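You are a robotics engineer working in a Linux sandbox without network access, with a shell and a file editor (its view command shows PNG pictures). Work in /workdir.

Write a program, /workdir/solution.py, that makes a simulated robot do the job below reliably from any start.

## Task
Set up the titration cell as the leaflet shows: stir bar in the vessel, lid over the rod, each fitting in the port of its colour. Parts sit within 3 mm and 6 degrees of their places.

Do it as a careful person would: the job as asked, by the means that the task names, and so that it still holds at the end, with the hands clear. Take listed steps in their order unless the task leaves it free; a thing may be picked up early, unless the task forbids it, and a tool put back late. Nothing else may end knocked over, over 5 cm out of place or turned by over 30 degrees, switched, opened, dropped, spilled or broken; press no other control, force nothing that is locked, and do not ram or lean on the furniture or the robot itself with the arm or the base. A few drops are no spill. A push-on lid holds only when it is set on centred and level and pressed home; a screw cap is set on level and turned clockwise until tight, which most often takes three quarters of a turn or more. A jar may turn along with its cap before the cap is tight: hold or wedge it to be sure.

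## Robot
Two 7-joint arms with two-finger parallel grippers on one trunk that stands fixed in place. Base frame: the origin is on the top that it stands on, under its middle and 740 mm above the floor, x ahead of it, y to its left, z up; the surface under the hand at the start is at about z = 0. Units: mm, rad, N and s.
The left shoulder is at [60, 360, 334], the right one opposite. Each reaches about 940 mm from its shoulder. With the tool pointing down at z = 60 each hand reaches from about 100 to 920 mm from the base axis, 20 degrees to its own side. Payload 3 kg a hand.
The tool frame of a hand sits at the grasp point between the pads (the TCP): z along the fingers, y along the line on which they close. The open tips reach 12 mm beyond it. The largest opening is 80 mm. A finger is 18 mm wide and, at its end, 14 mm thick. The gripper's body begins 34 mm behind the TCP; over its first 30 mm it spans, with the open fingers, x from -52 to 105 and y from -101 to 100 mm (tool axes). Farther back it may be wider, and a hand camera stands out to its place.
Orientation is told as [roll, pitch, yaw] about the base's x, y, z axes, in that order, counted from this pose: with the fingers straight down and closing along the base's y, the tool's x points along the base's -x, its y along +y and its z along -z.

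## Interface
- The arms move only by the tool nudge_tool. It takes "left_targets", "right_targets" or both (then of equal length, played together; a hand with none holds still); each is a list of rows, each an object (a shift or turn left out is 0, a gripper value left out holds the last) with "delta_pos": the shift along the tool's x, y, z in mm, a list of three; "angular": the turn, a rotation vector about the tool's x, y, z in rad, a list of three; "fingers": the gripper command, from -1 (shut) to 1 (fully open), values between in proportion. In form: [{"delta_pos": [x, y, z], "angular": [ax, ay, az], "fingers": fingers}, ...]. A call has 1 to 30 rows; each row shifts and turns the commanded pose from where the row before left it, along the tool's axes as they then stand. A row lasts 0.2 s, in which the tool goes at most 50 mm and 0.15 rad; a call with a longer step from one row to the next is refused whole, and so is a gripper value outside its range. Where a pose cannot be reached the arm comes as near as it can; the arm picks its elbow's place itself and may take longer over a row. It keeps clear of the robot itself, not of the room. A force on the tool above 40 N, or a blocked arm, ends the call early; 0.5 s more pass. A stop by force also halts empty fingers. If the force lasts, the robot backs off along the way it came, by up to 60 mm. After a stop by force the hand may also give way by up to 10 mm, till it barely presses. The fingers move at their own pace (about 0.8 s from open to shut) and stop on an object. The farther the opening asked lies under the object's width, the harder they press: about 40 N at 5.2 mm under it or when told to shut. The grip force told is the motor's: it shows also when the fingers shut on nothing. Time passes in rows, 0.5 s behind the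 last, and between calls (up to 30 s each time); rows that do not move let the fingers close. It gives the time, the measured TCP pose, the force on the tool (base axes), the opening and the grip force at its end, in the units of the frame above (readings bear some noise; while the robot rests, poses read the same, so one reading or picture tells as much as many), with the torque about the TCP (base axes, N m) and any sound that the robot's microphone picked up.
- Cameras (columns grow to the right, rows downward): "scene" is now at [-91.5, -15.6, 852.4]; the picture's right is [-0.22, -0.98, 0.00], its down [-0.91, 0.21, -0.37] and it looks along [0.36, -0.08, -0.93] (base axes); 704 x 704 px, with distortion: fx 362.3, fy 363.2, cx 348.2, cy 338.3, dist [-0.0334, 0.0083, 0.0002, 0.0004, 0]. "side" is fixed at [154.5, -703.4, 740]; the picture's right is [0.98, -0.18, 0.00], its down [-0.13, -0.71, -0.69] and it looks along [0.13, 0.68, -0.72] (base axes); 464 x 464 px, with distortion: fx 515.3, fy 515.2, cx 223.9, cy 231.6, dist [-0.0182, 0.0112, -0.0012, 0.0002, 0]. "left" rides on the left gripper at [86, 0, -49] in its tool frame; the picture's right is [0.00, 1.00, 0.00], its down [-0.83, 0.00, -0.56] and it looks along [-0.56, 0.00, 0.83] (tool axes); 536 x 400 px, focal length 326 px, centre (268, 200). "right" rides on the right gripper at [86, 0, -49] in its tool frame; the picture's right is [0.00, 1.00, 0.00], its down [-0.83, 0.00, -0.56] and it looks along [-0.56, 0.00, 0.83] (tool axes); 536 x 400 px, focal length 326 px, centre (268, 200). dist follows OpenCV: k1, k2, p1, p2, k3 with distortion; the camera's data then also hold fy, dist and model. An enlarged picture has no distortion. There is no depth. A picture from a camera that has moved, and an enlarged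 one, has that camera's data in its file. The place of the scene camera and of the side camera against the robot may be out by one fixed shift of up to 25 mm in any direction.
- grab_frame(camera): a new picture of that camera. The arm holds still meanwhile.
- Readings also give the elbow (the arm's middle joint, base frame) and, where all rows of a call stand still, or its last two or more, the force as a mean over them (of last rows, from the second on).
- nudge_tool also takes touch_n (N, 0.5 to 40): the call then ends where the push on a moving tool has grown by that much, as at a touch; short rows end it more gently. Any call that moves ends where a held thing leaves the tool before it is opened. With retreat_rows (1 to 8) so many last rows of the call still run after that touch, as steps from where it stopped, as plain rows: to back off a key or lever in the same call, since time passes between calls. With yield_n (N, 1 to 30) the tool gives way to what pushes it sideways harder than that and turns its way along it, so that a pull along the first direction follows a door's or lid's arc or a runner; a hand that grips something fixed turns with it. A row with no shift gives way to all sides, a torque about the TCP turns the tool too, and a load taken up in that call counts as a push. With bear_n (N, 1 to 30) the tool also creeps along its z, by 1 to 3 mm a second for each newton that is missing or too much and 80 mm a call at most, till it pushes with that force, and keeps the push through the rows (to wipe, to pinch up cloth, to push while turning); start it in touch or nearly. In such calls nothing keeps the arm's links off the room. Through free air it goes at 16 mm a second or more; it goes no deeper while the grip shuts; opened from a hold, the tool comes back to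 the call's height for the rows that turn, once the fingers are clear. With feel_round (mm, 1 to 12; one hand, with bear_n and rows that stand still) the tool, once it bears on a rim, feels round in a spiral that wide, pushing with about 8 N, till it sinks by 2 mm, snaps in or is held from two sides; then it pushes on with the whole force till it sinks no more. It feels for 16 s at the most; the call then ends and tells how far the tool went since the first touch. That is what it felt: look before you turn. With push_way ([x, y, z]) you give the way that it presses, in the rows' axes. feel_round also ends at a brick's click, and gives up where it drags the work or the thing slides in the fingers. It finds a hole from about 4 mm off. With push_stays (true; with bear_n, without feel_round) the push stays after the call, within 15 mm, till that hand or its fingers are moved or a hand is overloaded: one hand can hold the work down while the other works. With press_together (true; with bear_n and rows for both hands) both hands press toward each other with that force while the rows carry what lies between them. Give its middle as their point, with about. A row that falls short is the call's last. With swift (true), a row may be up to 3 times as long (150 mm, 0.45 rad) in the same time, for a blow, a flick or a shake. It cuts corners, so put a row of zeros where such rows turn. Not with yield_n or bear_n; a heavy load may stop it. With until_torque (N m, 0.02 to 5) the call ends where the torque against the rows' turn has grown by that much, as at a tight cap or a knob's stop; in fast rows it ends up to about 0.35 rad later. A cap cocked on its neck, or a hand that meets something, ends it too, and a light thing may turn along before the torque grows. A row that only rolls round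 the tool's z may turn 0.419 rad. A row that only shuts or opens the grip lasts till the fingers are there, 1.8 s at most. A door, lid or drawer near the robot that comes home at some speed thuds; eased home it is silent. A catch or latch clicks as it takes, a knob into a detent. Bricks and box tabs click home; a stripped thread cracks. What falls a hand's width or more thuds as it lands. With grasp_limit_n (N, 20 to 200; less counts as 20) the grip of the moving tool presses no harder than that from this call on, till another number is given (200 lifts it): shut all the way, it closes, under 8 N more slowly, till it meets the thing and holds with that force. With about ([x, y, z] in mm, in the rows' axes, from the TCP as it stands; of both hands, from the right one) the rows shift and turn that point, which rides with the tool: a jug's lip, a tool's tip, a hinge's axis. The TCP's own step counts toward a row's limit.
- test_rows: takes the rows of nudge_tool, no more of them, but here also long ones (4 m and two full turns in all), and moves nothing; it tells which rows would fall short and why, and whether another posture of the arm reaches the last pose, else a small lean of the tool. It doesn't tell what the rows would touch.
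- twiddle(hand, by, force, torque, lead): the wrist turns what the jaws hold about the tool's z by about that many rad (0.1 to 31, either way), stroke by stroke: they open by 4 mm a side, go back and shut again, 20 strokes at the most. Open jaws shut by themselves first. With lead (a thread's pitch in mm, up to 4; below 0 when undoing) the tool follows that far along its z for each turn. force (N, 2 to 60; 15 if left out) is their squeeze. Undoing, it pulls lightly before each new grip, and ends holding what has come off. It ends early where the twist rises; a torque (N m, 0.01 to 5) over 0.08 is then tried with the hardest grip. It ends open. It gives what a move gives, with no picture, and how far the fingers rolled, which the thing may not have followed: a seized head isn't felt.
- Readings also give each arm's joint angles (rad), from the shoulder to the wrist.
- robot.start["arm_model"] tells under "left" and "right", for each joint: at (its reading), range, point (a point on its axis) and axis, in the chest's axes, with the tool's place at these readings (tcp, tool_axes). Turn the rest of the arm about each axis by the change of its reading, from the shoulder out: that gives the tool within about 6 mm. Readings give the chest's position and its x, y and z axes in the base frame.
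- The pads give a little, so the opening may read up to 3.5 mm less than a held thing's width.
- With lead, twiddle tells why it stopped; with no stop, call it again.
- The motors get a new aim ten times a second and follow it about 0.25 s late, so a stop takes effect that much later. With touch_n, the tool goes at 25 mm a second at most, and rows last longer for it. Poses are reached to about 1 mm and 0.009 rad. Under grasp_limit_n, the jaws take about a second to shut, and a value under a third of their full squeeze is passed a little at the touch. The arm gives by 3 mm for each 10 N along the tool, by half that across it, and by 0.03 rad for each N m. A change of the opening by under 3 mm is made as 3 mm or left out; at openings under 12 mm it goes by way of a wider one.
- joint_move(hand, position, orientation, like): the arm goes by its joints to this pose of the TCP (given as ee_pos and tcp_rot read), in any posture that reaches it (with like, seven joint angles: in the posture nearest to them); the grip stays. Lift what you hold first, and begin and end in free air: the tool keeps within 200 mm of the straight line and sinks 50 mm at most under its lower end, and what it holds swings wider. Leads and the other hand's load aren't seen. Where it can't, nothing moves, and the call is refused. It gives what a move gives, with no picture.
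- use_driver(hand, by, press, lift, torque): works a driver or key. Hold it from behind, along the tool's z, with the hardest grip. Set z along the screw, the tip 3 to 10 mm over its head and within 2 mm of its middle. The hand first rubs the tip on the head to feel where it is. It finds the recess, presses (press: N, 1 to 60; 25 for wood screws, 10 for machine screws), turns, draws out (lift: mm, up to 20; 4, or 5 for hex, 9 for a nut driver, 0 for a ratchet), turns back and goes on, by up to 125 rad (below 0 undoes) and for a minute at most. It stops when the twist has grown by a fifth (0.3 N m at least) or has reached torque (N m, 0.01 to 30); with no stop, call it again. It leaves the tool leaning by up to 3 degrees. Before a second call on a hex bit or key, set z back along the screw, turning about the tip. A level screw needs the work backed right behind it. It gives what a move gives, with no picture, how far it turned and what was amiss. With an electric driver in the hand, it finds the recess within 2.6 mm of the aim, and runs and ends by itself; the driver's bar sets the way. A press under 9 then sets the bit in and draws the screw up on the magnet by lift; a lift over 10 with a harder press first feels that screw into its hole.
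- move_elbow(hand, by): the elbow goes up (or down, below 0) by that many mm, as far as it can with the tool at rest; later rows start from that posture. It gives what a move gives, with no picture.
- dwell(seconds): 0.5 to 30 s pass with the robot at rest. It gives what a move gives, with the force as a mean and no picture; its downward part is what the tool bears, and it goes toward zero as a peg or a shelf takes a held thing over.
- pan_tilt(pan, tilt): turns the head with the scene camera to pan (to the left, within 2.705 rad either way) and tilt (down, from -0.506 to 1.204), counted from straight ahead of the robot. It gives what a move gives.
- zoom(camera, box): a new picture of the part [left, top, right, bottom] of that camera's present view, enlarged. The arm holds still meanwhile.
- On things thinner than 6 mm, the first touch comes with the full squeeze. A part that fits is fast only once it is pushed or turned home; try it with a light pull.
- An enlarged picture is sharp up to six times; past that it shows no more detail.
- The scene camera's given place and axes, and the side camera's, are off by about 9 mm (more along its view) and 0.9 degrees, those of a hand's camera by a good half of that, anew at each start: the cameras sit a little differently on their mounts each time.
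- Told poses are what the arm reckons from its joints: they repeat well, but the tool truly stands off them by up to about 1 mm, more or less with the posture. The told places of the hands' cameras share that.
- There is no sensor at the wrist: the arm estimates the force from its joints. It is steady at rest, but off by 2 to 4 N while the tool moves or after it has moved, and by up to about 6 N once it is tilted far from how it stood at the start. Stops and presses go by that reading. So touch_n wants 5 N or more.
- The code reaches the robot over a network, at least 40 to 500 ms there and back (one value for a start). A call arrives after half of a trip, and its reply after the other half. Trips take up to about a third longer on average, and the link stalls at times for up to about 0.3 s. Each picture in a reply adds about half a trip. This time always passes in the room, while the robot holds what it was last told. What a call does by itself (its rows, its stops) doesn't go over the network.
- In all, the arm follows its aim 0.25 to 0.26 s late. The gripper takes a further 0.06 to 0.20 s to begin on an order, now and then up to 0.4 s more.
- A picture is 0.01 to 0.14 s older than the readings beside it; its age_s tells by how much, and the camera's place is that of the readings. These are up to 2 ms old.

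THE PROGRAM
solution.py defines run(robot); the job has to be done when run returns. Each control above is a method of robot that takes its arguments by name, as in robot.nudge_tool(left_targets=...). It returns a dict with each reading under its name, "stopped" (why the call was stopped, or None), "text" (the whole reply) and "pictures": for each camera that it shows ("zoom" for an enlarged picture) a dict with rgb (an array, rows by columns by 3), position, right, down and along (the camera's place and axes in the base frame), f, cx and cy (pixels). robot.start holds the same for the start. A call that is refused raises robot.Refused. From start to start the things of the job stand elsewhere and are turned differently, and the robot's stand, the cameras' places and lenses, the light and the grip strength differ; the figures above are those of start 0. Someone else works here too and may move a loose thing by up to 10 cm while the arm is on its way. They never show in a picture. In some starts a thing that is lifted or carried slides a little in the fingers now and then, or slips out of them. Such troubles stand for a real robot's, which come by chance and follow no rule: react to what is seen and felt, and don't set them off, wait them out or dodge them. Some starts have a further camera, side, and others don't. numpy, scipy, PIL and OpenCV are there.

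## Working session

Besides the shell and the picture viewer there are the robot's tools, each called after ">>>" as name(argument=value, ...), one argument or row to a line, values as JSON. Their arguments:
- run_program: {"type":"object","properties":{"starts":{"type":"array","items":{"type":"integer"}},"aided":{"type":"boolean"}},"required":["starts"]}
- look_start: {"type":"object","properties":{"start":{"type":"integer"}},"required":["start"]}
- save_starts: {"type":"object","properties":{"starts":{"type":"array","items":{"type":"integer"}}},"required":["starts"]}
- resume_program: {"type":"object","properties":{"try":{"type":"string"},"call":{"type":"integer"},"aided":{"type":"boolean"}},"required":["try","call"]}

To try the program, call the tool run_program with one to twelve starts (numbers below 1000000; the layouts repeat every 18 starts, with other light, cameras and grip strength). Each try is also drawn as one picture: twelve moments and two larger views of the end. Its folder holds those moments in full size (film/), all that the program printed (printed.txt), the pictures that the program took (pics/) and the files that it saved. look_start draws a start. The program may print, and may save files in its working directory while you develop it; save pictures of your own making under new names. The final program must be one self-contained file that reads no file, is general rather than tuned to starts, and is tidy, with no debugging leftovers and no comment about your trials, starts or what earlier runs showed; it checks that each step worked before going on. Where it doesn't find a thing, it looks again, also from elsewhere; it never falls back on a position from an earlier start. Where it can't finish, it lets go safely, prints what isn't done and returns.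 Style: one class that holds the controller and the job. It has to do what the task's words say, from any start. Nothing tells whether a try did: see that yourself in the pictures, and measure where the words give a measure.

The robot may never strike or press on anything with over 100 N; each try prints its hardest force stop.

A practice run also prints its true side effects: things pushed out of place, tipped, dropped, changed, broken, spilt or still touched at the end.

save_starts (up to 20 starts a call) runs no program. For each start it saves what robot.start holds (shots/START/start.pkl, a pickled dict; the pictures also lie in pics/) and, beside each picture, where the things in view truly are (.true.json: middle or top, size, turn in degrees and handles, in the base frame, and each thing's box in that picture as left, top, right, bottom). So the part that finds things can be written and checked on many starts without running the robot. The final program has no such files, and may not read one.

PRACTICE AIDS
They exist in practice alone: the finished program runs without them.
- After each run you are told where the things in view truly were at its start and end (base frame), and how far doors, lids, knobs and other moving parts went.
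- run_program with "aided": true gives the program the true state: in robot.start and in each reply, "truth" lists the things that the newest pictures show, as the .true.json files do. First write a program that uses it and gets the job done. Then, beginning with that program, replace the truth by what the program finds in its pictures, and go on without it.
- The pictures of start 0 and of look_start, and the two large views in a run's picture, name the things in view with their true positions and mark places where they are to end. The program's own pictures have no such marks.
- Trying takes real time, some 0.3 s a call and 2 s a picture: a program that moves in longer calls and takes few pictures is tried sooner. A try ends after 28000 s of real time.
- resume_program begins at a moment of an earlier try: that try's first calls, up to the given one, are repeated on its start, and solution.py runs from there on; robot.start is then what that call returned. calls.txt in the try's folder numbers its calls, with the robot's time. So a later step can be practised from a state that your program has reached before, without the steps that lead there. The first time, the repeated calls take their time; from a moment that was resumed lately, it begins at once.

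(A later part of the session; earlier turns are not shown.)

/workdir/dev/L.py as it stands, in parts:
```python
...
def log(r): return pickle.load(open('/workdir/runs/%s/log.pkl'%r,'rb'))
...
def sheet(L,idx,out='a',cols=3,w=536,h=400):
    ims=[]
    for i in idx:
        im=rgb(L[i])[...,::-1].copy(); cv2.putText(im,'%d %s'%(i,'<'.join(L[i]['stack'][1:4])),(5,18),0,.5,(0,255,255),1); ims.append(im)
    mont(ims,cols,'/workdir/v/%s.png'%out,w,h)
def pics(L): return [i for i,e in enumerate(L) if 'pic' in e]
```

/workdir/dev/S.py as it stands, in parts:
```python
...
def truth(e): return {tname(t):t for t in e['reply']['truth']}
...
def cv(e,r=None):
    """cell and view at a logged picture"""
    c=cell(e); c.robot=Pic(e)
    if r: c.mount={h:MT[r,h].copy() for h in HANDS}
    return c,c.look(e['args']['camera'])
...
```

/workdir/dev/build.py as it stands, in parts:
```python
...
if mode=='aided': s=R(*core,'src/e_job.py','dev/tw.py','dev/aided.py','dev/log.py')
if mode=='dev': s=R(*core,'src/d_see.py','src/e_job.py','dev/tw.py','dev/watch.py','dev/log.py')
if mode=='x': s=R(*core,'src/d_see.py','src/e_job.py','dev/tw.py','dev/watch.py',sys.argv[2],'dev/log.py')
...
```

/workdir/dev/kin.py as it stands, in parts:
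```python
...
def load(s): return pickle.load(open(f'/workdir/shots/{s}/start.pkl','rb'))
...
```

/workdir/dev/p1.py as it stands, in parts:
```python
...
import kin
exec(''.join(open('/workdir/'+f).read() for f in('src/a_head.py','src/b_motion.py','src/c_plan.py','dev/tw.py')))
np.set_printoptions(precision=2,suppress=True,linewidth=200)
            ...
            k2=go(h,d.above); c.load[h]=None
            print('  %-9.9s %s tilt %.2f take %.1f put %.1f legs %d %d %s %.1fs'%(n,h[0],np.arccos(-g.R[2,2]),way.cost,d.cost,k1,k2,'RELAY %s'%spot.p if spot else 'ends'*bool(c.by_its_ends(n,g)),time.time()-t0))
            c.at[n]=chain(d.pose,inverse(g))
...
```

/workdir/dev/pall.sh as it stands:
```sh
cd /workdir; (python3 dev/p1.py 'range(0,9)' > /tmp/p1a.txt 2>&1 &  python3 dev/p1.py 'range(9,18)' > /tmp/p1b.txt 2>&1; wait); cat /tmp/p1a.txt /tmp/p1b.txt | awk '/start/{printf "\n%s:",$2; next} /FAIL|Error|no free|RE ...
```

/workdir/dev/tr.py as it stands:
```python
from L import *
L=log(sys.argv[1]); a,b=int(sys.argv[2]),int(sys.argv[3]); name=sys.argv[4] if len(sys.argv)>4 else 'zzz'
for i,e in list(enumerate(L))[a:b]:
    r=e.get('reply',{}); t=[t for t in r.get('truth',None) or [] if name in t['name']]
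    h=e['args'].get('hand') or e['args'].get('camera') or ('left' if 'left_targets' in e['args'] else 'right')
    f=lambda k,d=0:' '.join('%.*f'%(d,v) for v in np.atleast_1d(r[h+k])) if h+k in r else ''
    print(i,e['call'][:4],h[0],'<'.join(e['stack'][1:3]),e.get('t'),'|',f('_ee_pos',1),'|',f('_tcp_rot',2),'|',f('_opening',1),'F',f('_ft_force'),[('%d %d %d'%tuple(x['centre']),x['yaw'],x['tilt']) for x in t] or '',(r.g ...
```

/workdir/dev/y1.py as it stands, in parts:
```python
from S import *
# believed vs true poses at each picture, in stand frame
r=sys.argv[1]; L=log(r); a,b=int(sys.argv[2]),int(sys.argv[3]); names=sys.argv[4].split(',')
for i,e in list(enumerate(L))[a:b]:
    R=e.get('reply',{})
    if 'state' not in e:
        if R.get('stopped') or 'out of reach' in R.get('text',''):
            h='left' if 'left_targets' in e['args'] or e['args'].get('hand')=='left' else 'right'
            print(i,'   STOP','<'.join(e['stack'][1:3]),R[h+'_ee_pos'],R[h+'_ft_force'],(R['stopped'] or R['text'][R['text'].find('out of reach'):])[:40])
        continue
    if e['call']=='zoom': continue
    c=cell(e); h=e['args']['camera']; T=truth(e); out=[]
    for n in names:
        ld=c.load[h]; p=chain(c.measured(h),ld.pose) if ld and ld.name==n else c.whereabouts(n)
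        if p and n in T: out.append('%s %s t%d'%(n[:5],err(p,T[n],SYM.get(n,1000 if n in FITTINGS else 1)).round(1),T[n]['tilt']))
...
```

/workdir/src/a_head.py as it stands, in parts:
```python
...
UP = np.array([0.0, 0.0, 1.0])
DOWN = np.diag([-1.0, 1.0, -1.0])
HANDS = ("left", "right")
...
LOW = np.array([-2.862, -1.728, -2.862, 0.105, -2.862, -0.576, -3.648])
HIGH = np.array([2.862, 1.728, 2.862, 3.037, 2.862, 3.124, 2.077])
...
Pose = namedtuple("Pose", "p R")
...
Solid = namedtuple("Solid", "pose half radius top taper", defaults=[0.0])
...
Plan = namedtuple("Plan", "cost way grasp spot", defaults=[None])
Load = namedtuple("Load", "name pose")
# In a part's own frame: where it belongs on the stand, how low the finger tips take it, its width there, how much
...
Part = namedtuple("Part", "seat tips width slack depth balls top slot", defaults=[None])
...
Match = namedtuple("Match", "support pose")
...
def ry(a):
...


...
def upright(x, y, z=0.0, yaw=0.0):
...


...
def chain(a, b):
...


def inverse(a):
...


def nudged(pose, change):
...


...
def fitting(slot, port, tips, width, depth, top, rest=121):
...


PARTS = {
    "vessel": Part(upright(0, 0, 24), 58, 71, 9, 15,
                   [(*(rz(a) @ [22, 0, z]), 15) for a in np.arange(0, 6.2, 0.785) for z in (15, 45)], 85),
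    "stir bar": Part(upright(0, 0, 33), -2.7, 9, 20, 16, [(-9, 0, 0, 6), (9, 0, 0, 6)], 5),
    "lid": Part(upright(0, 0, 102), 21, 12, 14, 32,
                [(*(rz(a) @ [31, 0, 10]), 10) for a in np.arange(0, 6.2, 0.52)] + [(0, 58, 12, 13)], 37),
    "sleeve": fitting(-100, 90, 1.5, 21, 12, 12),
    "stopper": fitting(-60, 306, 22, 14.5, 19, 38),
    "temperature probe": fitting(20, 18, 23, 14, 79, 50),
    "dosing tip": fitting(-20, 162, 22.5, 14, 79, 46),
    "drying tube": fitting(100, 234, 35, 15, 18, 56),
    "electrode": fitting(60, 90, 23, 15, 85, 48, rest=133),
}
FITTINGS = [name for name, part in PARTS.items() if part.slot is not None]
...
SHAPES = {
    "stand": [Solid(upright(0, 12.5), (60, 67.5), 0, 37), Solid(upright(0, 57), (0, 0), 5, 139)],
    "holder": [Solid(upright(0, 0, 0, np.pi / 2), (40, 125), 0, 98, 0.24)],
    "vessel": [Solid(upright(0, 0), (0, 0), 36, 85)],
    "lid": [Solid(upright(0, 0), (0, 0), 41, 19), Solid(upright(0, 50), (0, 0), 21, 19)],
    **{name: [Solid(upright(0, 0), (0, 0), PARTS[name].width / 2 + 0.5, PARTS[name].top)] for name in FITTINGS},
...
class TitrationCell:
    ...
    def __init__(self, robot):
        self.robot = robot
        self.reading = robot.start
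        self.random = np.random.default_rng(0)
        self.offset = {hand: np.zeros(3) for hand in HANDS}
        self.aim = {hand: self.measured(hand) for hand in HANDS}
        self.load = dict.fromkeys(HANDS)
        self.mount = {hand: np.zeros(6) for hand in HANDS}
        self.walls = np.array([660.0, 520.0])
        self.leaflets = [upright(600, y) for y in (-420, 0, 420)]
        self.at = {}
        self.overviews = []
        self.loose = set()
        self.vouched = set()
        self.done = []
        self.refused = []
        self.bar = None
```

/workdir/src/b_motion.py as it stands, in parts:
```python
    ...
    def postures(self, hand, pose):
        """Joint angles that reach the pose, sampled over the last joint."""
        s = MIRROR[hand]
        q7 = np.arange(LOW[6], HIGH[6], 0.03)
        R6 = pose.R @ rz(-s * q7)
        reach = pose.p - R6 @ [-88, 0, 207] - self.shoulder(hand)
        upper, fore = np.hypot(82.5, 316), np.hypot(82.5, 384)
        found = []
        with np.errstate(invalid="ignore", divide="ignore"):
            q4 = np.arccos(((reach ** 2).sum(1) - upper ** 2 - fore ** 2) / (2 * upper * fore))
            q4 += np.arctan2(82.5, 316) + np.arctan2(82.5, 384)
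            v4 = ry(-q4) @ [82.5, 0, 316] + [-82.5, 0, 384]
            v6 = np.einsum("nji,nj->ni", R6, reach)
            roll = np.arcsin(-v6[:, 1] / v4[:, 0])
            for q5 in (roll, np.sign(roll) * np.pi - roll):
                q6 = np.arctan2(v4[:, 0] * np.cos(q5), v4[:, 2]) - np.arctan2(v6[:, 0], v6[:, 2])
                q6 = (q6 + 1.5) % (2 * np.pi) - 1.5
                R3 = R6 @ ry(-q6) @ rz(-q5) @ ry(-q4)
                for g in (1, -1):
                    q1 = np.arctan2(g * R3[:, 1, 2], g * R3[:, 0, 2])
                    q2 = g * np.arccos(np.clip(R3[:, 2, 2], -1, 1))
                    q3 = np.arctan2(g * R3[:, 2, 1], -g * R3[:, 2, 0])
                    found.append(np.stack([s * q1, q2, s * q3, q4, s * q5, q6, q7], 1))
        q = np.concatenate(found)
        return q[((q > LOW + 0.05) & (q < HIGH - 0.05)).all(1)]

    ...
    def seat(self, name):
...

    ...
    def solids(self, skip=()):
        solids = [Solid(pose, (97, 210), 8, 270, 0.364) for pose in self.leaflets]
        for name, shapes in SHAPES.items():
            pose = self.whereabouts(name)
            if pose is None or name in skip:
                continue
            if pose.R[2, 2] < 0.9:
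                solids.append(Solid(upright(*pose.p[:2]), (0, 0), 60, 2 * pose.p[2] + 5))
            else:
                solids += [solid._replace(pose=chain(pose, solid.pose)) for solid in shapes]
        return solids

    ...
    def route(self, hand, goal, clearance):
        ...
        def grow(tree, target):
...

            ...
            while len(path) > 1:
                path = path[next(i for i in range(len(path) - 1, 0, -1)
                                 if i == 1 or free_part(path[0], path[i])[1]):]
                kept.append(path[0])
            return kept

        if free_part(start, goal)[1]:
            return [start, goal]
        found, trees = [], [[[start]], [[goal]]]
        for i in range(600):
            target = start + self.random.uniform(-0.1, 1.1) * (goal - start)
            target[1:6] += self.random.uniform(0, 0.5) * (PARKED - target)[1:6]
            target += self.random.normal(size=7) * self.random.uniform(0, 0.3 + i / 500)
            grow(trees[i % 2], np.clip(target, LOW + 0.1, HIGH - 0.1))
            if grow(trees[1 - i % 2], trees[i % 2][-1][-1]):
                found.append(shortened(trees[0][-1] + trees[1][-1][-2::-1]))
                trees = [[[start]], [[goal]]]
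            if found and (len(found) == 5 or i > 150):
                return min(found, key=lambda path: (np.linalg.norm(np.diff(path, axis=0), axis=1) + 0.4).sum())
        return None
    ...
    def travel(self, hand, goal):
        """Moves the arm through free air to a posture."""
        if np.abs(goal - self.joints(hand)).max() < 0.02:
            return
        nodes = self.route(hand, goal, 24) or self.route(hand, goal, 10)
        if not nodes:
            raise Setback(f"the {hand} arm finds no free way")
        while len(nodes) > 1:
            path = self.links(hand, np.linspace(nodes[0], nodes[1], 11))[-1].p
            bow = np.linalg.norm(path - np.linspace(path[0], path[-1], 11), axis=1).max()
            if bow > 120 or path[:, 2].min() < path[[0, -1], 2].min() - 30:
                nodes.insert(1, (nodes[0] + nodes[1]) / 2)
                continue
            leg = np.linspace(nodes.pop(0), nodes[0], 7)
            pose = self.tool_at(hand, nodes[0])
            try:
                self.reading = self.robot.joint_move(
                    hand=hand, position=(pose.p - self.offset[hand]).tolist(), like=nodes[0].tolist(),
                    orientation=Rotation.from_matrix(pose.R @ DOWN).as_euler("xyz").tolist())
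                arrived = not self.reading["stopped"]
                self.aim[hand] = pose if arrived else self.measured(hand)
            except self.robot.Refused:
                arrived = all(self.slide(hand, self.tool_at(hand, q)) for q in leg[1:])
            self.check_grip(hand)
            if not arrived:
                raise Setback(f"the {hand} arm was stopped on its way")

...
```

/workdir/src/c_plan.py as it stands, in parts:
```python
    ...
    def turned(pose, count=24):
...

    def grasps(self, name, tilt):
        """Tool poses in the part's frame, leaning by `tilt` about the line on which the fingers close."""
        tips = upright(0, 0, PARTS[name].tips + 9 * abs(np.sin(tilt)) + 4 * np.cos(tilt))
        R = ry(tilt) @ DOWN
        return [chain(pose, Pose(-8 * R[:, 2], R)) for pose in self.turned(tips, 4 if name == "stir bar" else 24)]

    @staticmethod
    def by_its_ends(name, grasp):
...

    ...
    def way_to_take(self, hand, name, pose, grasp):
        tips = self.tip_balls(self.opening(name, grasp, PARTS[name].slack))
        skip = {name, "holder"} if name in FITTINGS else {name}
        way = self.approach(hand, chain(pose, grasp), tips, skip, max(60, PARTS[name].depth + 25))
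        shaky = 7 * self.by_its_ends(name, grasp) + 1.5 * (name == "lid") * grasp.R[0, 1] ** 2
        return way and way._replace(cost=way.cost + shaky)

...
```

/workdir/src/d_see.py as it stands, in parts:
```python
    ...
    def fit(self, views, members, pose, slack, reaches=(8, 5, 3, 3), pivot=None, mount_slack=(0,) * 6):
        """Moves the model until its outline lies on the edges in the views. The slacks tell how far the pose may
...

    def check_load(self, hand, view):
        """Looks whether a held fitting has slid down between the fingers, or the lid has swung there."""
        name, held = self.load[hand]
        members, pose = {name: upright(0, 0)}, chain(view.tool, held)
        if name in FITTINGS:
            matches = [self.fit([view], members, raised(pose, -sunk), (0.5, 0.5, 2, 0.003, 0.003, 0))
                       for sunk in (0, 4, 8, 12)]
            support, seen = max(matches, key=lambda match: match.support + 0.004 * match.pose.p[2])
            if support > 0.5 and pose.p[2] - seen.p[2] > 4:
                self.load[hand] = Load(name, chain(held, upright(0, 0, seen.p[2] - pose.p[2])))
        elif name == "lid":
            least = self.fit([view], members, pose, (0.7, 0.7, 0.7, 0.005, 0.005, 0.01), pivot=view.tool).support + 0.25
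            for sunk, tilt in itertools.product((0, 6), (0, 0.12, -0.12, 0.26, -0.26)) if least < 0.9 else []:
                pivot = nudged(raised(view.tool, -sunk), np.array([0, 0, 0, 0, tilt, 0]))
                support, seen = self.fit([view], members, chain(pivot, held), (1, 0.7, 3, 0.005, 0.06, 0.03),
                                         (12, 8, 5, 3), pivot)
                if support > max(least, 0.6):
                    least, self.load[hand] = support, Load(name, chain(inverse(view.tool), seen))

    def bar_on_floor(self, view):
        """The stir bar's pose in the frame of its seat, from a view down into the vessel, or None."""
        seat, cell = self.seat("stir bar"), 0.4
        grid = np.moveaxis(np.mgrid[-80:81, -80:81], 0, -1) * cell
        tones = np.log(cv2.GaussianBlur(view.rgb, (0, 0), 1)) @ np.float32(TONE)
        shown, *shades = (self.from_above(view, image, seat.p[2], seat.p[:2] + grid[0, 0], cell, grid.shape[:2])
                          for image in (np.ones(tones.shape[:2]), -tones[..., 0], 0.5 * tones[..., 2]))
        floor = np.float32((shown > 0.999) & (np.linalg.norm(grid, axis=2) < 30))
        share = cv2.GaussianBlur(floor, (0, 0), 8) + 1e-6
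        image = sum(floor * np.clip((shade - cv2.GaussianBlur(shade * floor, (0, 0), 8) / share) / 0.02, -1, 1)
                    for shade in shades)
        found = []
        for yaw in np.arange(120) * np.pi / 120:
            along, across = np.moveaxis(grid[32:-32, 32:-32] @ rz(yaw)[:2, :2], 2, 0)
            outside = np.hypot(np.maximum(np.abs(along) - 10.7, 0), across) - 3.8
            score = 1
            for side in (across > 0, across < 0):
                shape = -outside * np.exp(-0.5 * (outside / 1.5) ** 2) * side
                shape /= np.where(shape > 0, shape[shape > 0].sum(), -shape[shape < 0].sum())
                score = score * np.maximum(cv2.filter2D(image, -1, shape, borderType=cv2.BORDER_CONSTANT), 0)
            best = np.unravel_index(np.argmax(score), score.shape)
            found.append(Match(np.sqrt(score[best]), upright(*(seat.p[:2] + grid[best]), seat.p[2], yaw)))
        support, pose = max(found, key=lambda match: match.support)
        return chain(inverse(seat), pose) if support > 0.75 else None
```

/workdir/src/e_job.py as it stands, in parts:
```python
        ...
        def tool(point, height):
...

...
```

```bash
cd /workdir/dev; python3 w1.py 021_start71 330 366; python3 tr.py 021_start71 336 365 electrode | cut -c1-200; python3 y1.py 021_start66 118 226 stand,lid | cut -c1-150; python3 - <<'EOF'
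from S import *
L=log('021_start71'); sheet(L,[i for i in pics(L) if 335<i<367][:6],'a')
EOF
```

```text
341 install electrode t 538.0 centre err (tool) [ 0.8  0.5 13.5] true tilt 0 believed 0 tool tilt 0 open 14.6
344 put electrode t 542.0 centre err (tool) [ 6.5 -0.7  4.9] true tilt 6 believed 0 tool tilt 0 open 9.5
346 put electrode t 543.3 centre err (tool) [ 6.8 -0.7 -5. ] true tilt 6 believed 0 tool tilt 0 open 9.5
348 lower<lower [179.4, 81.8, 271.0] [1.4, 0.9, 1.0] stopped in row 7 (right hand): the force on the tool changed by as much as was asked; the commanded pose now l
349 lower<lower [180.1, 82.2, 259.5] [1.6, 0.2, 1.5] stopped in row 6 (right hand): the force on the tool changed by as much as was asked; the commanded pose now l
350 lower<lower [180.0, 82.0, 259.0] [1.5, 0.0, 1.3] stopped in row 3 (right hand): the force on the tool changed by as much as was asked; the commanded pose now l
353 lower<lower [180.6, 82.0, 258.6] [1.6, -0.9, 0.6] stopped in row 4 (right hand): the force on the tool changed by as much as was asked; the commanded pose now l
354 lower<lower [180.4, 82.3, 258.1] [0.8, -1.5, 0.8] stopped in row 3 (right hand): the force on the tool changed by as much as was asked; the commanded pose now l
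357 lower<lower [178.2, 83.5, 257.0] [-0.5, -0.1, 0.4] stopped in row 4 (right hand): the force on the tool changed by as much as was asked; the commanded pose now l
358 lower<lower [178.6, 83.4, 255.8] [-0.8, 0.1, -0.9] stopped in row 3 (right hand): the force on the tool changed by as much as was asked; the commanded pose now l
336 grab r close_in<take 530.7 |  |  |  F  [('179 81 121', -74.0, 0), ('405 -172 79', -68.0, 0)]   
337 nudg r close_in<take 531.8 | 404.9 -171.9 193.0 | 0.00 0.00 -0.15 | 27.4 F 1 -1 1 [('179 81 121', -74.0, 0), ('405 -172 79', -68.0, 0)]   
338 nudg r take<install 534.8 | 405.3 -171.8 133.0 | 0.00 0.00 -0.15 | 27.4 F 0 -2 1 [('179 81 121', -74.0, 0), ('405 -172 79', -68.0, 0)]   
339 nudg r take<install 535.8 | 405.3 -171.8 133.1 | 0.00 0.00 -0.15 | 15.1 F 0 -2 1 [('179 81 121', -74.0, 0), ('405 -172 79', -69.0, 0)]   
340 nudg r withdraw<take 538.0 | 404.6 -171.7 253.0 | 0.00 0.00 -0.15 | 14.6 F 1 0 -0 [('179 81 121', -74.0, 0), ('404 -172 186', -65.0, 0)]   
341 grab r take<install 538.0 |  |  |  F  [('179 81 121', -74.0, 0), ('404 -171 186', -65.0, 0)]   
342 join r reach<come_above 540.5 | 276.8 68.4 503.3 | 0.44 -0.30 0.16 | 9.5 F -1 0 -2 [('179 81 121', -74.0, 0), ('285 99 439', -40.0, 26)]   
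343 join r reach<come_above 542.0 | 179.5 81.3 300.8 | 0.00 0.00 1.08 | 9.5 F 2 -1 0 [('179 81 121', -74.0, 0), ('177 75 229', 6.0, 6)]   
344 grab r close_in<put 542.0 |  |  |  F  [('179 81 121', -74.0, 0), ('177 75 229', 6.0, 6)]   
345 nudg r close_in<put 543.3 | 179.6 81.6 287.3 | 0.00 0.00 1.08 | 9.5 F 1 0 1 [('179 81 121', -74.0, 0), ('177 75 216', 6.0, 6)]   
346 grab r close_in<put 543.3 |  |  |  F  [('179 81 121', -74.0, 0), ('177 75 216', 6.0, 6)]   
347 nudg r close_in<put 544.6 | 179.6 81.6 287.6 | 0.00 0.00 1.08 | 9.5 F 1 0 1 [('179 81 121', -74.0, 0), ('177 75 216', 6.0, 6)]   
348 nudg r lower<lower 546.6 | 179.4 81.8 271.0 | 0.00 0.00 1.08 | 9.2 F 1 1 1 [('179 81 121', -74.0, 0), ('176 74 198', 6.0, 7)] stopped in row 7 (right hand): the force on the tool changed by as muc
349 nudg r lower<lower 548.4 | 180.1 82.2 259.5 | 0.00 -0.00 1.08 | 9.2 F 2 0 2 [('180 81 121', -73.0, 0), ('176 73 187', 5.0, 8)] stopped in row 6 (right hand): the force on the tool changed by as mu
350 nudg r lower<lower 549.7 | 180.0 82.0 259.0 | 0.00 0.00 1.08 | 9.2 F 2 0 1 [('180 81 121', -73.0, 0), ('175 72 187', 5.0, 10)] stopped in row 3 (right hand): the force on the tool changed by as mu
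351 nudg r lower<lower 550.5 | 179.5 81.3 263.8 | 0.00 0.00 1.08 | 9.2 F 1 -1 -1 [('180 81 121', -73.0, 0), ('174 71 192', 5.0, 10)]   
352 nudg r lower<lower 551.3 | 180.7 81.4 264.3 | 0.00 -0.00 1.08 | 9.2 F 1 -1 -1 [('180 81 121', -73.0, 0), ('176 71 192', 5.0, 10)]   
353 nudg r lower<lower 552.8 | 180.6 82.0 258.6 | 0.00 -0.00 1.08 | 9.2 F 2 -1 1 [('179 81 121', -73.0, 0), ('175 71 187', 5.0, 11)] stopped in row 4 (right hand): the force on the tool changed by as 
354 nudg r lower<lower 554.0 | 180.4 82.3 258.1 | 0.00 0.00 1.08 | 9.2 F 1 -2 1 [('179 81 121', -73.0, 0), ('174 70 186', 5.0, 12)] stopped in row 3 (right hand): the force on the tool changed by as m
355 nudg r lower<lower 554.9 | 180.4 81.5 263.1 | 0.00 0.00 1.08 | 9.2 F 0 -1 -2 [('179 81 121', -73.0, 0), ('174 69 192', 5.0, 12)]   
356 nudg r lower<lower 555.7 | 178.7 82.3 262.8 | 0.00 -0.00 1.08 | 9.2 F 0 -1 -1 [('179 81 121', -73.0, 0), ('172 70 191', 5.0, 12)]   
357 nudg r lower<lower 557.2 | 178.2 83.5 257.0 | 0.00 0.00 1.08 | 9.2 F -0 -0 0 [('179 81 121', -74.0, 0), ('171 69 186', 5.0, 14)] stopped in row 4 (right hand): the force on the tool changed by as 
358 nudg r lower<lower 558.5 | 178.6 83.4 255.8 | 0.00 0.00 1.08 | 9.2 F -1 0 -1 [('179 81 121', -75.0, 0), ('170 68 185', 4.0, 16)] stopped in row 3 (right hand): the force on the tool changed by as 
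359 nudg r lower<lower 562.7 | 178.3 82.2 185.7 | 0.00 0.00 1.08 | 9.2 F 0 -1 1 [('180 81 121', -73.0, 0), ('159 50 124', -3.0, 35)]   
360 nudg r put<install 563.7 | 178.2 82.2 185.6 | 0.00 0.00 1.08 | 24.1 F 1 -0 1 [('180 81 121', -74.0, 0), ('118 27 26', -137.0, 71)]   
361 nudg r put<install 565.5 | 178.4 82.5 246.1 | 0.00 0.00 1.08 | 24.1 F 0 -1 -0 [('180 81 121', -74.0, 0), ('118 27 25', -137.0, 71)]   
362 grab r put<install 565.5 |  |  |  F  [('180 81 121', -74.0, 0), ('118 27 25', -137.0, 71)]   
363 nudg r withdraw<put 567.1 | 178.6 82.4 302.6 | 0.00 0.00 1.08 | 24.1 F 1 -1 -1 [('180 81 121', -74.0, 0), ('118 27 25', -137.0, 71)]   
364 join r reach<look_at 568.8 | 169.3 63.5 265.3 | 0.00 0.00 1.04 | 24.1 F 1 -0 0 [('180 81 121', -74.0, 0), ('118 27 25', -137.0, 71)]   
118 l close_in<put 245 lean 0 stand [ 0.4 -0.7  0.  -0.3] t0 lid [ 1.9 -2.   0.   0.3] t0
123 l put<install 253 lean 0 stand [ 0.5 -0.3  0.  -0.3] t0 lid [ 1.9 -2.   0.   0.3] t0
126 l peer<peer 258 lean 17 stand [ 0.5 -0.3  0.  -0.3] t0 lid [ 1.9 -2.   0.   0.3] t0
130 l close_in<take 263 lean 0 stand [ 0.1 -1.   0.  -0.4] t0 lid [ 1.9 -2.   0.   0.3] t0
132 l close_in<take 266 lean 0 stand [ 0.1 -1.   0.  -0.4] t0 lid [ 0.  -0.5  0.  -0.4] t0
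136    STOP withdraw<take [401.2, 387.8, 136.9] [-0.3, -0.9, -2.1] stopped in row 7 (left hand): the held t
139 l close_in<take 278 lean 0 stand [ 0.1 -1.   0.  -0.4] t0 lid [ 1.8  2.   0.  -6.5] t0
141 l close_in<take 280 lean 0 stand [ 0.1 -1.   0.  -0.4] t0 lid [ 0.3 -0.1  0.  -0.9] t0
146 l take<install 290 lean 0 stand [ 0.1 -1.   0.  -0.4] t0 lid [-0.1  0.6  0.3 -0.7] t0
148 l close_in<put 293 lean 0 stand [ 0.1 -1.   0.  -0.4] t0 lid [ 0.3  0.5  0.2 -0.2] t0
150 l close_in<put 296 lean 0 stand [ 0.4 -0.9  0.  -0.1] t0 lid [ 0.8  0.5  1.1 -0.2] t0
152    STOP lower<lower [401.0, 4.3, 159.6] [-0.7, 1.6, -0.3] stopped in row 8 (left hand): the force 
153    STOP lower<lower [400.9, 4.5, 159.2] [-1.6, 1.7, -0.7] stopped in row 2 (left hand): the force 
157 l close_in<put 320 lean 0 stand [ 0.5 -0.8  0.  -0.1] t0 lid [-0.1 -0.1  0.6 -1.2] t0
159 l close_in<put 322 lean 0 stand [ 0.5 -0.8  0.  -0.1] t0 lid [-0.2 -1.2  1.3 -1.2] t0
161    STOP lower<lower [320.1, -160.7, 33.2] [-1.7, 0.7, -0.7] stopped in row 13 (left hand): the force
164 l put<set_aside 331 lean 0 stand [ 0.5 -0.8  0.  -0.1] t0 lid [-0.7 -1.1  0.  -1. ] t0
168 l close_in<take 338 lean 0 stand [ 0.5 -0.8  0.  -0.1] t0 lid [-0.7 -1.1  0.  -1. ] t0
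170 l close_in<take 341 lean 0 stand [ 0.5 -0.8  0.  -0.1] t0 lid [-0.1 -0.8  0.  -0.8] t0
175 l take<install 350 lean 0 stand [ 0.5 -0.8  0.  -0.1] t0 lid [ 0.6 -0.2 -0.9 -0.5] t0
178 l close_in<put 357 lean 0 stand [ 0.5 -0.8  0.  -0.1] t0 lid [-0.4 -0.4  0.5  0.1] t0
180 l close_in<put 359 lean 0 stand [ 0.5 -1.   0.  -0.2] t0 lid [-0.3  0.5 -0.4 -0.4] t0
182    STOP lower<lower [401.3, 5.0, 158.3] [0.0, 0.4, -1.1] stopped in row 8 (left hand): the force 
183    STOP lower<lower [400.8, 5.3, 157.3] [0.4, 0.7, -2.2] stopped in row 3 (left hand): the force 
184    STOP lower<lower [400.7, 5.1, 156.8] [-0.3, -0.1, -1.2] stopped in row 2 (left hand): the force 
187 l close_in<put 387 lean 0 stand [ 0.6 -0.5  0.  -0.2] t0 lid [-1.3 -0.2  5.2  0.8] t5
189 l close_in<put 390 lean 0 stand [ 0.6 -0.5  0.  -0.2] t0 lid [-0.5 -0.1  4.5 -0.1] t4
191    STOP lower<lower [480.3, -159.6, 33.5] [-1.6, 0.4, -0.2] stopped in row 13 (left hand): the force
194 l put<set_aside 398 lean 0 stand [ 0.6 -0.5  0.  -0.2] t0 lid [-0.5 -1.   0.  -0. ] t0
198 l close_in<take 405 lean 0 stand [ 0.6 -0.5  0.  -0.2] t0 lid [-0.5 -1.   0.  -0. ] t0
200 l close_in<take 408 lean 0 stand [ 0.6 -0.5  0.  -0.2] t0 lid [-0.1 -1.4  0.  -0.1] t0
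205 l take<install 417 lean 0 stand [ 0.6 -0.5  0.  -0.2] t0 lid [ 0.7  0.  -0.1  0.1] t0
207 l close_in<put 420 lean 0 stand [ 0.6 -0.5  0.  -0.2] t0 lid [ 0.1  0.2 -0.1 -0.2] t0
209 l close_in<put 422 lean 0 stand [ 0.  -0.8  0.  -0.2] t0 lid [ 0.6  0.5  0.2 -0.2] t0
211    STOP lower<lower [400.9, 4.6, 135.3] [0.6, 1.3, -1.1] stopped in row 13 (left hand): the force
214 l put<install 431 lean 0 stand [ 0.2 -0.6  0.  -0.2] t0 lid [-0.1 -0.5  0.  -0.2] t0
221 r close_in<take 444 lean 0 stand [ 0.2 -0.6  0.  -0.2] t0 lid [-0.1 -0.5  0.  -0.2] t0
223 r close_in<take 447 lean 0 stand [ 0.2 -0.6  0.  -0.2] t0 lid [-0.1 -0.5  0.  -0.2] t0
```

View /workdir/v/a.png

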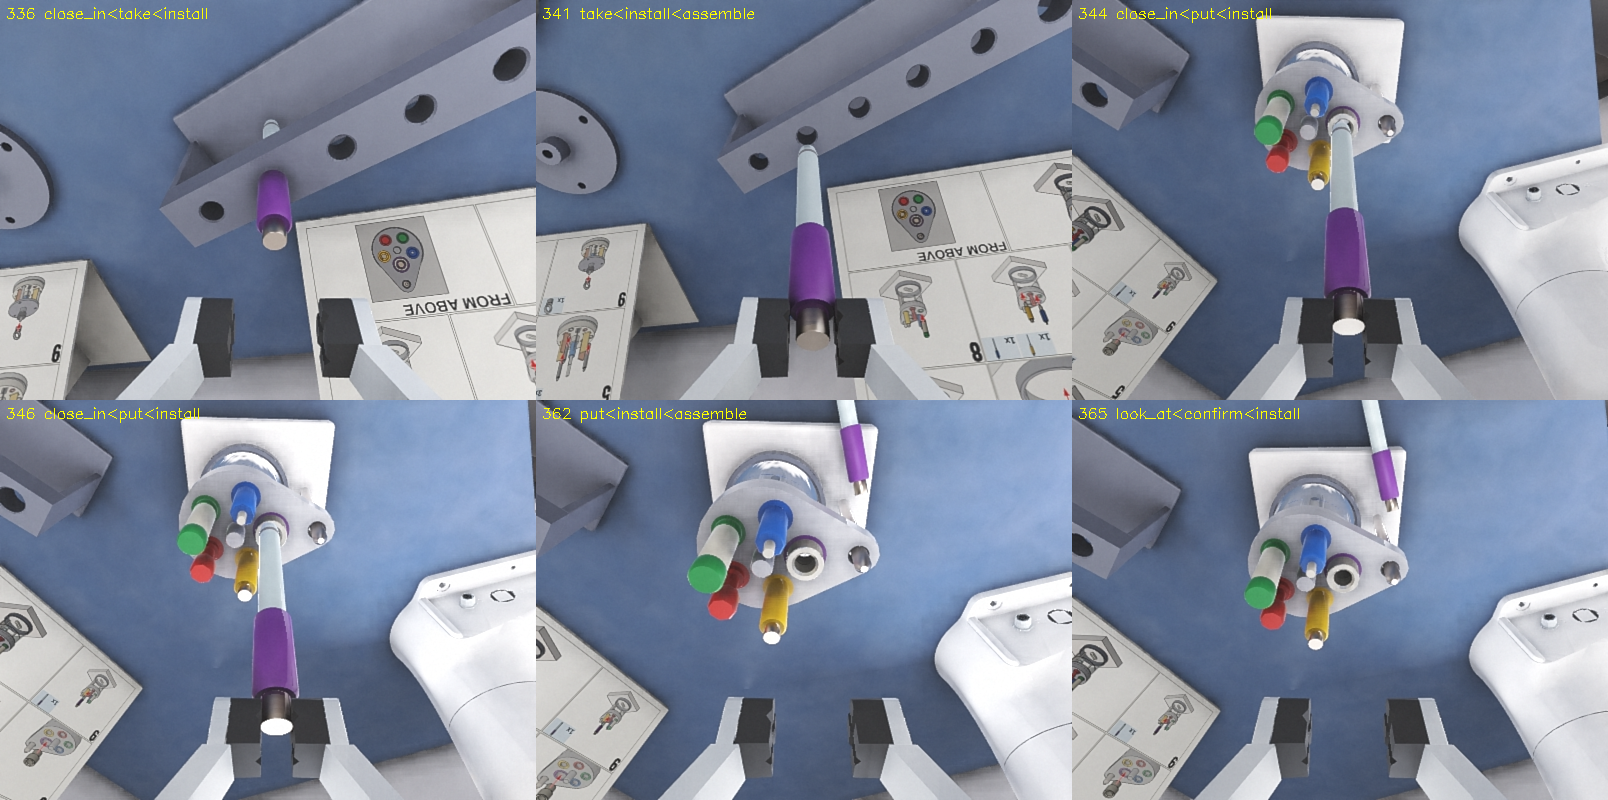

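```bash
cd /workdir/dev; cat > x3.py <<'EOF'
from S import *
cv2.setNumThreads(1)
def est(c,view,name,held,tilts,sunks,sl):
    out=[]
    for sunk,tilt in itertools.product(sunks,tilts):
        pivot=nudged(view.tool,np.array([0,0,0,0,tilt,0]))
        m=c.fit([view],{name:upright(0,0)},chain(chain(pivot,held),upright(0,0,-sunk)),(0.5,0.5,2.5,0.003,sl,0),(10,6,3,3),pivot)
        out.append((m.support-0.003*sunk-.3*abs(tilt),m))
    return max(out,key=lambda x:x[0])[1]
R=['021_start%d'%k for k in (71,58,61,62,64,66,67,68)]
for r in R[int(sys.argv[1])::2]:
    L=log(r)
    for i in pics(L):
        e=L[i]
        if e['call']=='zoom': continue
        c,v=cv(e); ld=c.load[v.hand]
        if not ld or ld.name not in FITTINGS or e['stack'][1]=='peer' or (i%2 and i<340): continue
        t=truth(e).get(ld.name)
        if not t: continue
        P=PARTS[ld.name]; o=[]
        for tilts,sl in (((0,),.003),((0,.1,-.1),.06)):
            m=est(c,v,ld.name,ld.pose,tilts,(-4,0,5,10) if i>341 else (0,5,10),sl); p=m.pose
            d=v.tool.R.T@(p.p+p.R@[0,0,(P.top-P.depth)/2]-np.array(t['centre'])); o.append((m.support,d,np.degrees(np.arccos(min(1,p.R[2,2])))))
        if t['tilt']>2 or o[1][2]>2.5 or o[1][0]-o[0][0]>.1: print(r[-2:],i,ld.name,'true tilt',t['tilt'],*['| %.2f err %s tilt %.1f'%(a,b.round(1),c_) for a,b,c_ in o])
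EOF
export OMP_NUM_THREADS=1; (python3 x3.py 0 >a.txt & python3 x3.py 1 > b.txt; wait); cat a.txt b.txt
```

```text
71 344 electrode true tilt 6 | 0.73 err [-5.9  0.3  4.8] tilt 0.3 | 0.85 err [ 1.  -0.  -1.5] tilt 6.3
71 346 electrode true tilt 6 | 0.72 err [-6.2  0.4  5.5] tilt 0.3 | 0.80 err [-3.1  0.3  3. ] tilt 3.0
64 216 temperature probe true tilt 1 | 0.84 err [-1.4 -1.2  1. ] tilt 0.1 | 0.99 err [-2.8 -1.2  2. ] tilt 1.7
62 208 temperature probe true tilt 0 | 0.96 err [-0.1 -0.2 -0.1] tilt 0.0 | 0.98 err [-2.  -0.1  0.8] tilt 2.7
62 250 drying tube true tilt 0 | 0.52 err [-0.3  0.2  0. ] tilt 0.0 | 0.56 err [ 0.3  0.2 -0.8] tilt 3.2
68 232 dosing tip true tilt 2 | 0.59 err [-0.1  1.4  0.1] tilt 0.3 | 0.62 err [-2.4  1.3  1.7] tilt 2.7
```

```bash
cd /workdir; python3 - <<'EOF'
def sub(p,a,b):
    s=open(p).read(); assert s.count(a)==1,(p,a,s.count(a)); open(p,'w').write(s.replace(a,b))
# low grips
sub('src/a_head.py','''    "stopper": fitting(-60, 306, 22, 14.5, 19, 38),
    "temperature probe": fitting(20, 18, 23, 14, 79, 50),
    "dosing tip": fitting(-20, 162, 22.5, 14, 79, 46),
    "drying tube": fitting(100, 234, 35, 15, 18, 56),
    "electrode": fitting(60, 90, 23, 15, 85, 48, rest=133),
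''','''    "stopper": fitting(-60, 306, (13, 22), 14.5, 19, 38),
    "temperature probe": fitting(20, 18, (16, 23), 14, 79, 50),
    "dosing tip": fitting(-20, 162, (13, 22), 14, 79, 46),
    "drying tube": fitting(100, 234, (28, 35), 15, 18, 56),
    "electrode": fitting(60, 90, (13, 23), 15, 85, 48, rest=133),
''')
sub('src/a_head.py','fitting(-100, 90, 1.5,','fitting(-100, 90, (1.5,),')
sub('src/a_head.py','Part(upright(0, 0, 24), 58,','Part(upright(0, 0, 24), (58,),')
sub('src/a_head.py','Part(upright(0, 0, 33), -2.7,','Part(upright(0, 0, 33), (-2.7,),')
sub('src/a_head.py','Part(upright(0, 0, 102), 21,','Part(upright(0, 0, 102), (21,),')
sub('src/a_head.py','Solid(upright(0, 50), (0, 0), 21, 19)],','Solid(upright(0, 50), (0, 0), 21, 19)],')
sub('src/b_motion.py','''        for name, shapes in SHAPES.items():
''','''        if "lid" in self.done:
            solids.append(Solid(self.seat("lid"), (0, 0), 6, PARTS["lid"].top))
        for name, shapes in SHAPES.items():
''')
sub('src/c_plan.py','''        tips = upright(0, 0, PARTS[name].tips + 9 * abs(np.sin(tilt)) + 4 * np.cos(tilt))
        R = ry(tilt) @ DOWN
        return [chain(pose, Pose(-8 * R[:, 2], R)) for pose in self.turned(tips, 4 if name == "stir bar" else 24)]
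''','''        R, extra = ry(tilt) @ DOWN, 9 * abs(np.sin(tilt)) + 4 * np.cos(tilt)
        return [chain(pose, Pose(-8 * R[:, 2], R)) for tips in PARTS[name].tips
                for pose in self.turned(upright(0, 0, tips + extra), 4 if name == "stir bar" else 24)]
''')
sub('src/c_plan.py','''        shaky = 7 * self.by_its_ends(name, grasp) + 1.5 * (name == "lid") * grasp.R[0, 1] ** 2
''','''        shaky = (7 * self.by_its_ends(name, grasp) + 1.5 * (name == "lid") * grasp.R[0, 1] ** 2
                 + 0.45 * (grasp.p[2] - PARTS[name].tips[0] - 12))
''')
EOF
sed -i "s/print('  %-9.9s %s tilt/print('  %-9.9s %s z%+.0f tilt/; s/%(n,h\[0\],np.arccos/%(n,h[0],g.p[2]-PARTS[n].tips[0]-12,np.arccos/" dev/p1.py; export OMP_NUM_THREADS=1; bash dev/pall.sh; echo; cat /tmp/p1a.txt /tmp/p1b.txt | awk '/z\+/{k=$1; z=0; for(i=1;i<=NF;i++) if($i ~ /^z\+/) z=substr($i,3)+0; n[k]++; if(z>5) h[k]++; t[k]+=$NF} END{for(k in n) print k,n[k],"high",h[k]+0,t[k]/n[k]}'
```

```text
0: stir bar l z+0 tilt 0.00 take 8.1 put 0.1  ends 0.2s;
1:
2:
3: stir bar r z+0 tilt 0.00 take 7.1 put 0.0  ends 0.2s;
4: vessel l z+3 tilt 0.50 take 5.7 put 0.0  2.0s; sleeve FAIL no free way; stopper FAIL no free way; temperature probe FAIL no free way; dosing tip FAIL no free way;
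5: drying tu l z+3 tilt 0.50 take 3.6 put 4.3  1.9s;
6:
7:
8: stir bar r z+3 tilt 0.50 take 4.0 put 2.6  RELAY [ 360. -120. 5.] 0.7s; drying tu l z+10 tilt 0.50 take 5.9 put 3.1  2.6s;
9:
10: stir bar l z+2 tilt 0.25 take 0.9 put 0.0  RELAY [360. 80. 5.] 1.1s; electrode l z+2 tilt 0.25 take 1.6 put 7.3  5.6s;
11: stir bar r z+0 tilt 0.00 take 7.0 put 0.1  ends 0.1s;
12: stir bar l z+0 tilt 0.00 take 0.3 put 0.6  RELAY [280. 120. 5.] 0.8s;
13: stir bar r z+0 tilt 0.00 take 7.5 put 0.0  ends 0.1s;
14: stir bar l z+0 tilt 0.00 take 7.2 put 0.1  RELAY [360. 160. 5.] 0.9s; stir bar r z+0 tilt 0.00 take 7.1 put 4.1  ends 1.2s; electrode r z+3 tilt 0.50 take 1.8 put 6.5  8.2s;
15:
16: stir bar r z+2 tilt 0.25 take 8.2 put 0.1  RELAY [400. 280. 5.] 12.5s;
17: vessel r z+3 tilt 0.50 take 4.0 put 0.1  1.5s; stir bar r z+3 tilt 0.75 take 8.8 put 1.5  RELAY [ 240. -120. 5.] 0.9s;
lid 18 high 0 2.08889
vessel 18 high 0 1.82222
drying 18 high 1 3.08889
electrode 18 high 0 3.11667
dosing 17 high 1 2.60588
temperatu 17 high 15 2.20588
stopper 17 high 0 2.12353
stir 24 high 0 1.65833
sleeve 17 high 0 0.870588
```

```bash
cd /workdir; sed -n '/start 4/,/start 5/p' /tmp/p1a.txt | cut -c1-260; tail -8 dev/p1.py
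```

```text
start 4 [730. 950.] stand [418.6  217.38]
  park 1 1
  vessel    l z+3 tilt 0.50 take 5.7 put 0.0 legs 1 1  2.0s
  stir bar  l z+0 tilt 0.00 take 2.5 put 3.1 legs 2 2  1.2s
  lid       l z+2 tilt 0.25 take 1.2 put 0.6 legs 1 2  1.2s
[-2.64 -1.08 -1.85  1.41 -1.04  1.4  -0.54] [ 0.97  0.52  0.1   1.65 -0.06  0.98 -1.5 ] [235.75 326.98 231.5 ] [397.19 230.34 214.54] sleeve [[ 76.4   53.08]
 [ 22.97 135.62]
 [206.   189.04]]
   sleeve FAIL no free way
[-2.64 -1.08 -1.85  1.41 -1.04  1.4  -0.54] [ 0.52  0.74  0.99  1.65 -0.67  1.13 -0.65] [235.75 326.98 231.5 ] [235.05 286.99 223.  ] None [[ 85.63  69.65]
 [ 22.97  34.2 ]
 [219.5  211.  ]]
   stopper FAIL no free way
[-2.64 -1.08 -1.85  1.41 -1.04  1.4  -0.54] [ 1.16  0.22  0.11  2.   -0.03  0.93 -0.52] [235.75 326.98 231.5 ] [233.65 207.   253.  ] None [[ 94.31  93.52]
 [ 22.97  41.01]
 [219.5  241.  ]]
   temperature probe FAIL no free way
[-2.64 -1.08 -1.85  1.41 -1.04  1.4  -0.54] [ 0.69  0.42  0.67  1.84 -0.31  0.99 -0.59] [235.75 326.98 231.5 ] [234.35 247.   243.  ] None [[ 94.31  87.56]
 [ 22.97  33.13]
 [219.5  231.  ]]
   dosing tip FAIL no free way
  drying tu r z+0 tilt 0.00 take 0.4 put 5.3 legs 4 2  16.9s
  electrode r z+0 tilt 0.00 take 0.9 put 4.7 legs 1 1  1.5s
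start 5 [730. 550.] stand [418.29  -9.36]
            _,way,g,spot=c.plan(n); h=way.hand; o=HANDS[h=='left']; k0=go(o,PARKED); k1=go(h,way.above); c.load[h]=Load(n,inverse(g)); c.reading[h+'_opening']=PARTS[n].width
            d=c.ways_down(h,n,g,[spot] if spot else c.goals(n,g),{})[0]
            k2=go(h,d.above); c.load[h]=None
            print('  %-9.9s %s z%+.0f tilt %.2f take %.1f put %.1f legs %d %d %s %.1fs'%(n,h[0],g.p[2]-PARTS[n].tips[0]-12,np.arccos(-g.R[2,2]),way.cost,d.cost,k1,k2,'RELAY %s'%spot.p if spot else 'ends'*bool(c.by_its_ends(n,g)),time.time()-t0))
            c.at[n]=chain(d.pose,inverse(g))
            if not spot: break
        except Setback as e: print('  ',n,'FAIL',e); c.load=dict.fromkeys(HANDS)
        c.done.append(n); c.at[n]=c.seat(n)
```

```bash
cd /workdir; python3 - <<'EOF'
def sub(p,a,b):
    s=open(p).read(); assert s.count(a)==1,(p,a,s.count(a)); open(p,'w').write(s.replace(a,b))
sub('src/b_motion.py','''        """Joint angles that reach the pose, sampled over the last joint."""''','''        """Joint angles that reach the pose without winding the arm round its back, sampled over the last joint."""''')
sub('src/b_motion.py','''        return q[((q > LOW + 0.05) & (q < HIGH - 0.05)).all(1)]''','''        return q[((q > LOW + 0.05) & (q < HIGH - 0.05)).all(1) & (np.abs(q[:, 0] + q[:, 2]) < 3.2)]''')
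sub('src/b_motion.py','''        found, trees = [], [[[start]], [[goal]]]
''','''        found, trees = [], [[[start]], [[goal]]]
        for node in self.trail[hand][:-6:-1]:
            grow(trees[0], node)
''')
sub('src/b_motion.py','''            leg = np.linspace(nodes.pop(0), nodes[0], 7)
''','''            self.trail[hand].append(nodes[0])
            leg = np.linspace(nodes.pop(0), nodes[0], 7)
''')
sub('src/a_head.py','''        self.load = dict''','''        self.trail = {hand: [] for hand in HANDS}
        self.load = dict''')
sub('src/a_head.py','(16, 23)','(18, 23)')

s=open('src/d_see.py').read()
i=s.index('    def check_load('); j=s.index('    def bar_on_floor(')
s=s[:i]+'''    def check_load(self, hand, view):
        """Looks whether a held fitting has slid down between the fingers, and whether it or the lid has swung."""
        name, held, firm = self.load[hand]
        if name in ("vessel", "stir bar"):
            return

        def best_fit(depths, tilts, sway):
            found = []
            for sunk, tilt in itertools.product(depths, tilts):
                pivot = chain(view.tool, Pose(0 * UP, ry(tilt)))
                support, pose = self.fit([view], {name: upright(0, 0)}, chain(pivot, chain(held, upright(0, 0, -sunk))),
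                                         (0.6, 0.6, 2.5, 0.004, sway, 0.02), (10, 6, 3, 3), pivot)
                found.append(Match(support - 0.003 * sunk - 0.1 * abs(tilt), chain(inverse(view.tool), pose)))
            return max(found, key=lambda match: match.support)

        level = best_fit((0, 4, 8, 12) if name in FITTINGS else (0,), (0,), 0.004)
        sunk = -chain(inverse(held), level.pose).p[2]
        if level.support > 0.5 and sunk > 4:
            pose = chain(held, upright(0, 0, -sunk))
            self.load[hand] = Load(name, pose, firm and inverse(pose).p[2] < PARTS[name].top - 6)
        off_its_grip = abs(view.opening - PARTS[name].width) > 3.5
        least = max(level.support + (0.05 if off_its_grip else 0.22), 0.6)
        if least < 0.95:
            swung = best_fit((0, 7), (0, 0.12, -0.12, 0.26, -0.26, 0.45, -0.45), 0.06)
            if swung.support > least:
                self.load[hand] = Load(name, swung.pose, False)
        if off_its_grip:
            self.load[hand] = self.load[hand]._replace(firm=False)

'''+s[j:]
open('src/d_see.py','w').write(s)
sub('src/a_head.py','Load = namedtuple("Load", "name pose")','Load = namedtuple("Load", "name pose firm", defaults=[True])')
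EOF
export OMP_NUM_THREADS=1; bash dev/pall.sh; echo; cat /tmp/p1a.txt /tmp/p1b.txt | awk '/z\+/{k=$1; z=0; for(i=1;i<=NF;i++) if($i ~ /^z\+/) z=substr($i,3)+0; n[k]++; if(z>4) h[k]++; t[k]+=$NF} END{for(k in n) print k,n[k],"high",h[k]+0,t[k]/n[k]}'
```

```text
0: stir bar l z+0 tilt 0.00 take 8.1 put 0.1  ends 0.2s;
1:
2:
3: stir bar r z+0 tilt 0.00 take 7.1 put 0.0  ends 0.2s;
4: vessel l z+3 tilt 0.50 take 5.7 put 0.0  2.0s;
5: drying tu l z+3 tilt 0.50 take 3.6 put 4.3  2.2s;
6:
7:
8: stir bar r z+3 tilt 0.50 take 4.0 put 2.6  RELAY [ 360. -120. 5.] 0.9s; drying tu l z+10 tilt 0.50 take 5.9 put 3.1  3.3s;
9:
10: stir bar l z+2 tilt 0.25 take 0.9 put 0.0  RELAY [360. 80. 5.] 1.1s; electrode l z+2 tilt 0.25 take 1.6 put 7.3  4.9s;
11: stir bar r z+0 tilt 0.00 take 7.0 put 0.1  ends 0.1s;
12: stir bar l z+0 tilt 0.00 take 0.3 put 2.5  RELAY [280. 120. 5.] 0.9s;
13: stir bar r z+0 tilt 0.00 take 7.5 put 0.0  ends 0.2s;
14: stir bar l z+0 tilt 0.00 take 7.2 put 0.1  RELAY [360. 160. 5.] 1.0s; stir bar r z+0 tilt 0.00 take 7.1 put 4.1  ends 1.3s; electrode r z+3 tilt 0.50 take 1.8 put 6.5  10.0s;
15:
16: stir bar r z+2 tilt 0.25 take 8.2 put 0.1  RELAY [400. 280. 5.] 13.7s;
17: vessel r z+3 tilt 0.50 take 4.0 put 0.1  1.9s; stir bar r z+3 tilt 0.75 take 8.8 put 1.5  RELAY [ 240. -120. 5.] 1.3s;
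lid 18 high 0 2.12778
vessel 18 high 0 2.03333
drying 18 high 1 2.48889
electrode 18 high 0 3.3
dosing 18 high 1 2.71667
temperatu 18 high 1 2.27222
stopper 18 high 0 2.49444
stir 24 high 0 1.83333
sleeve 18 high 0 0.944444
```

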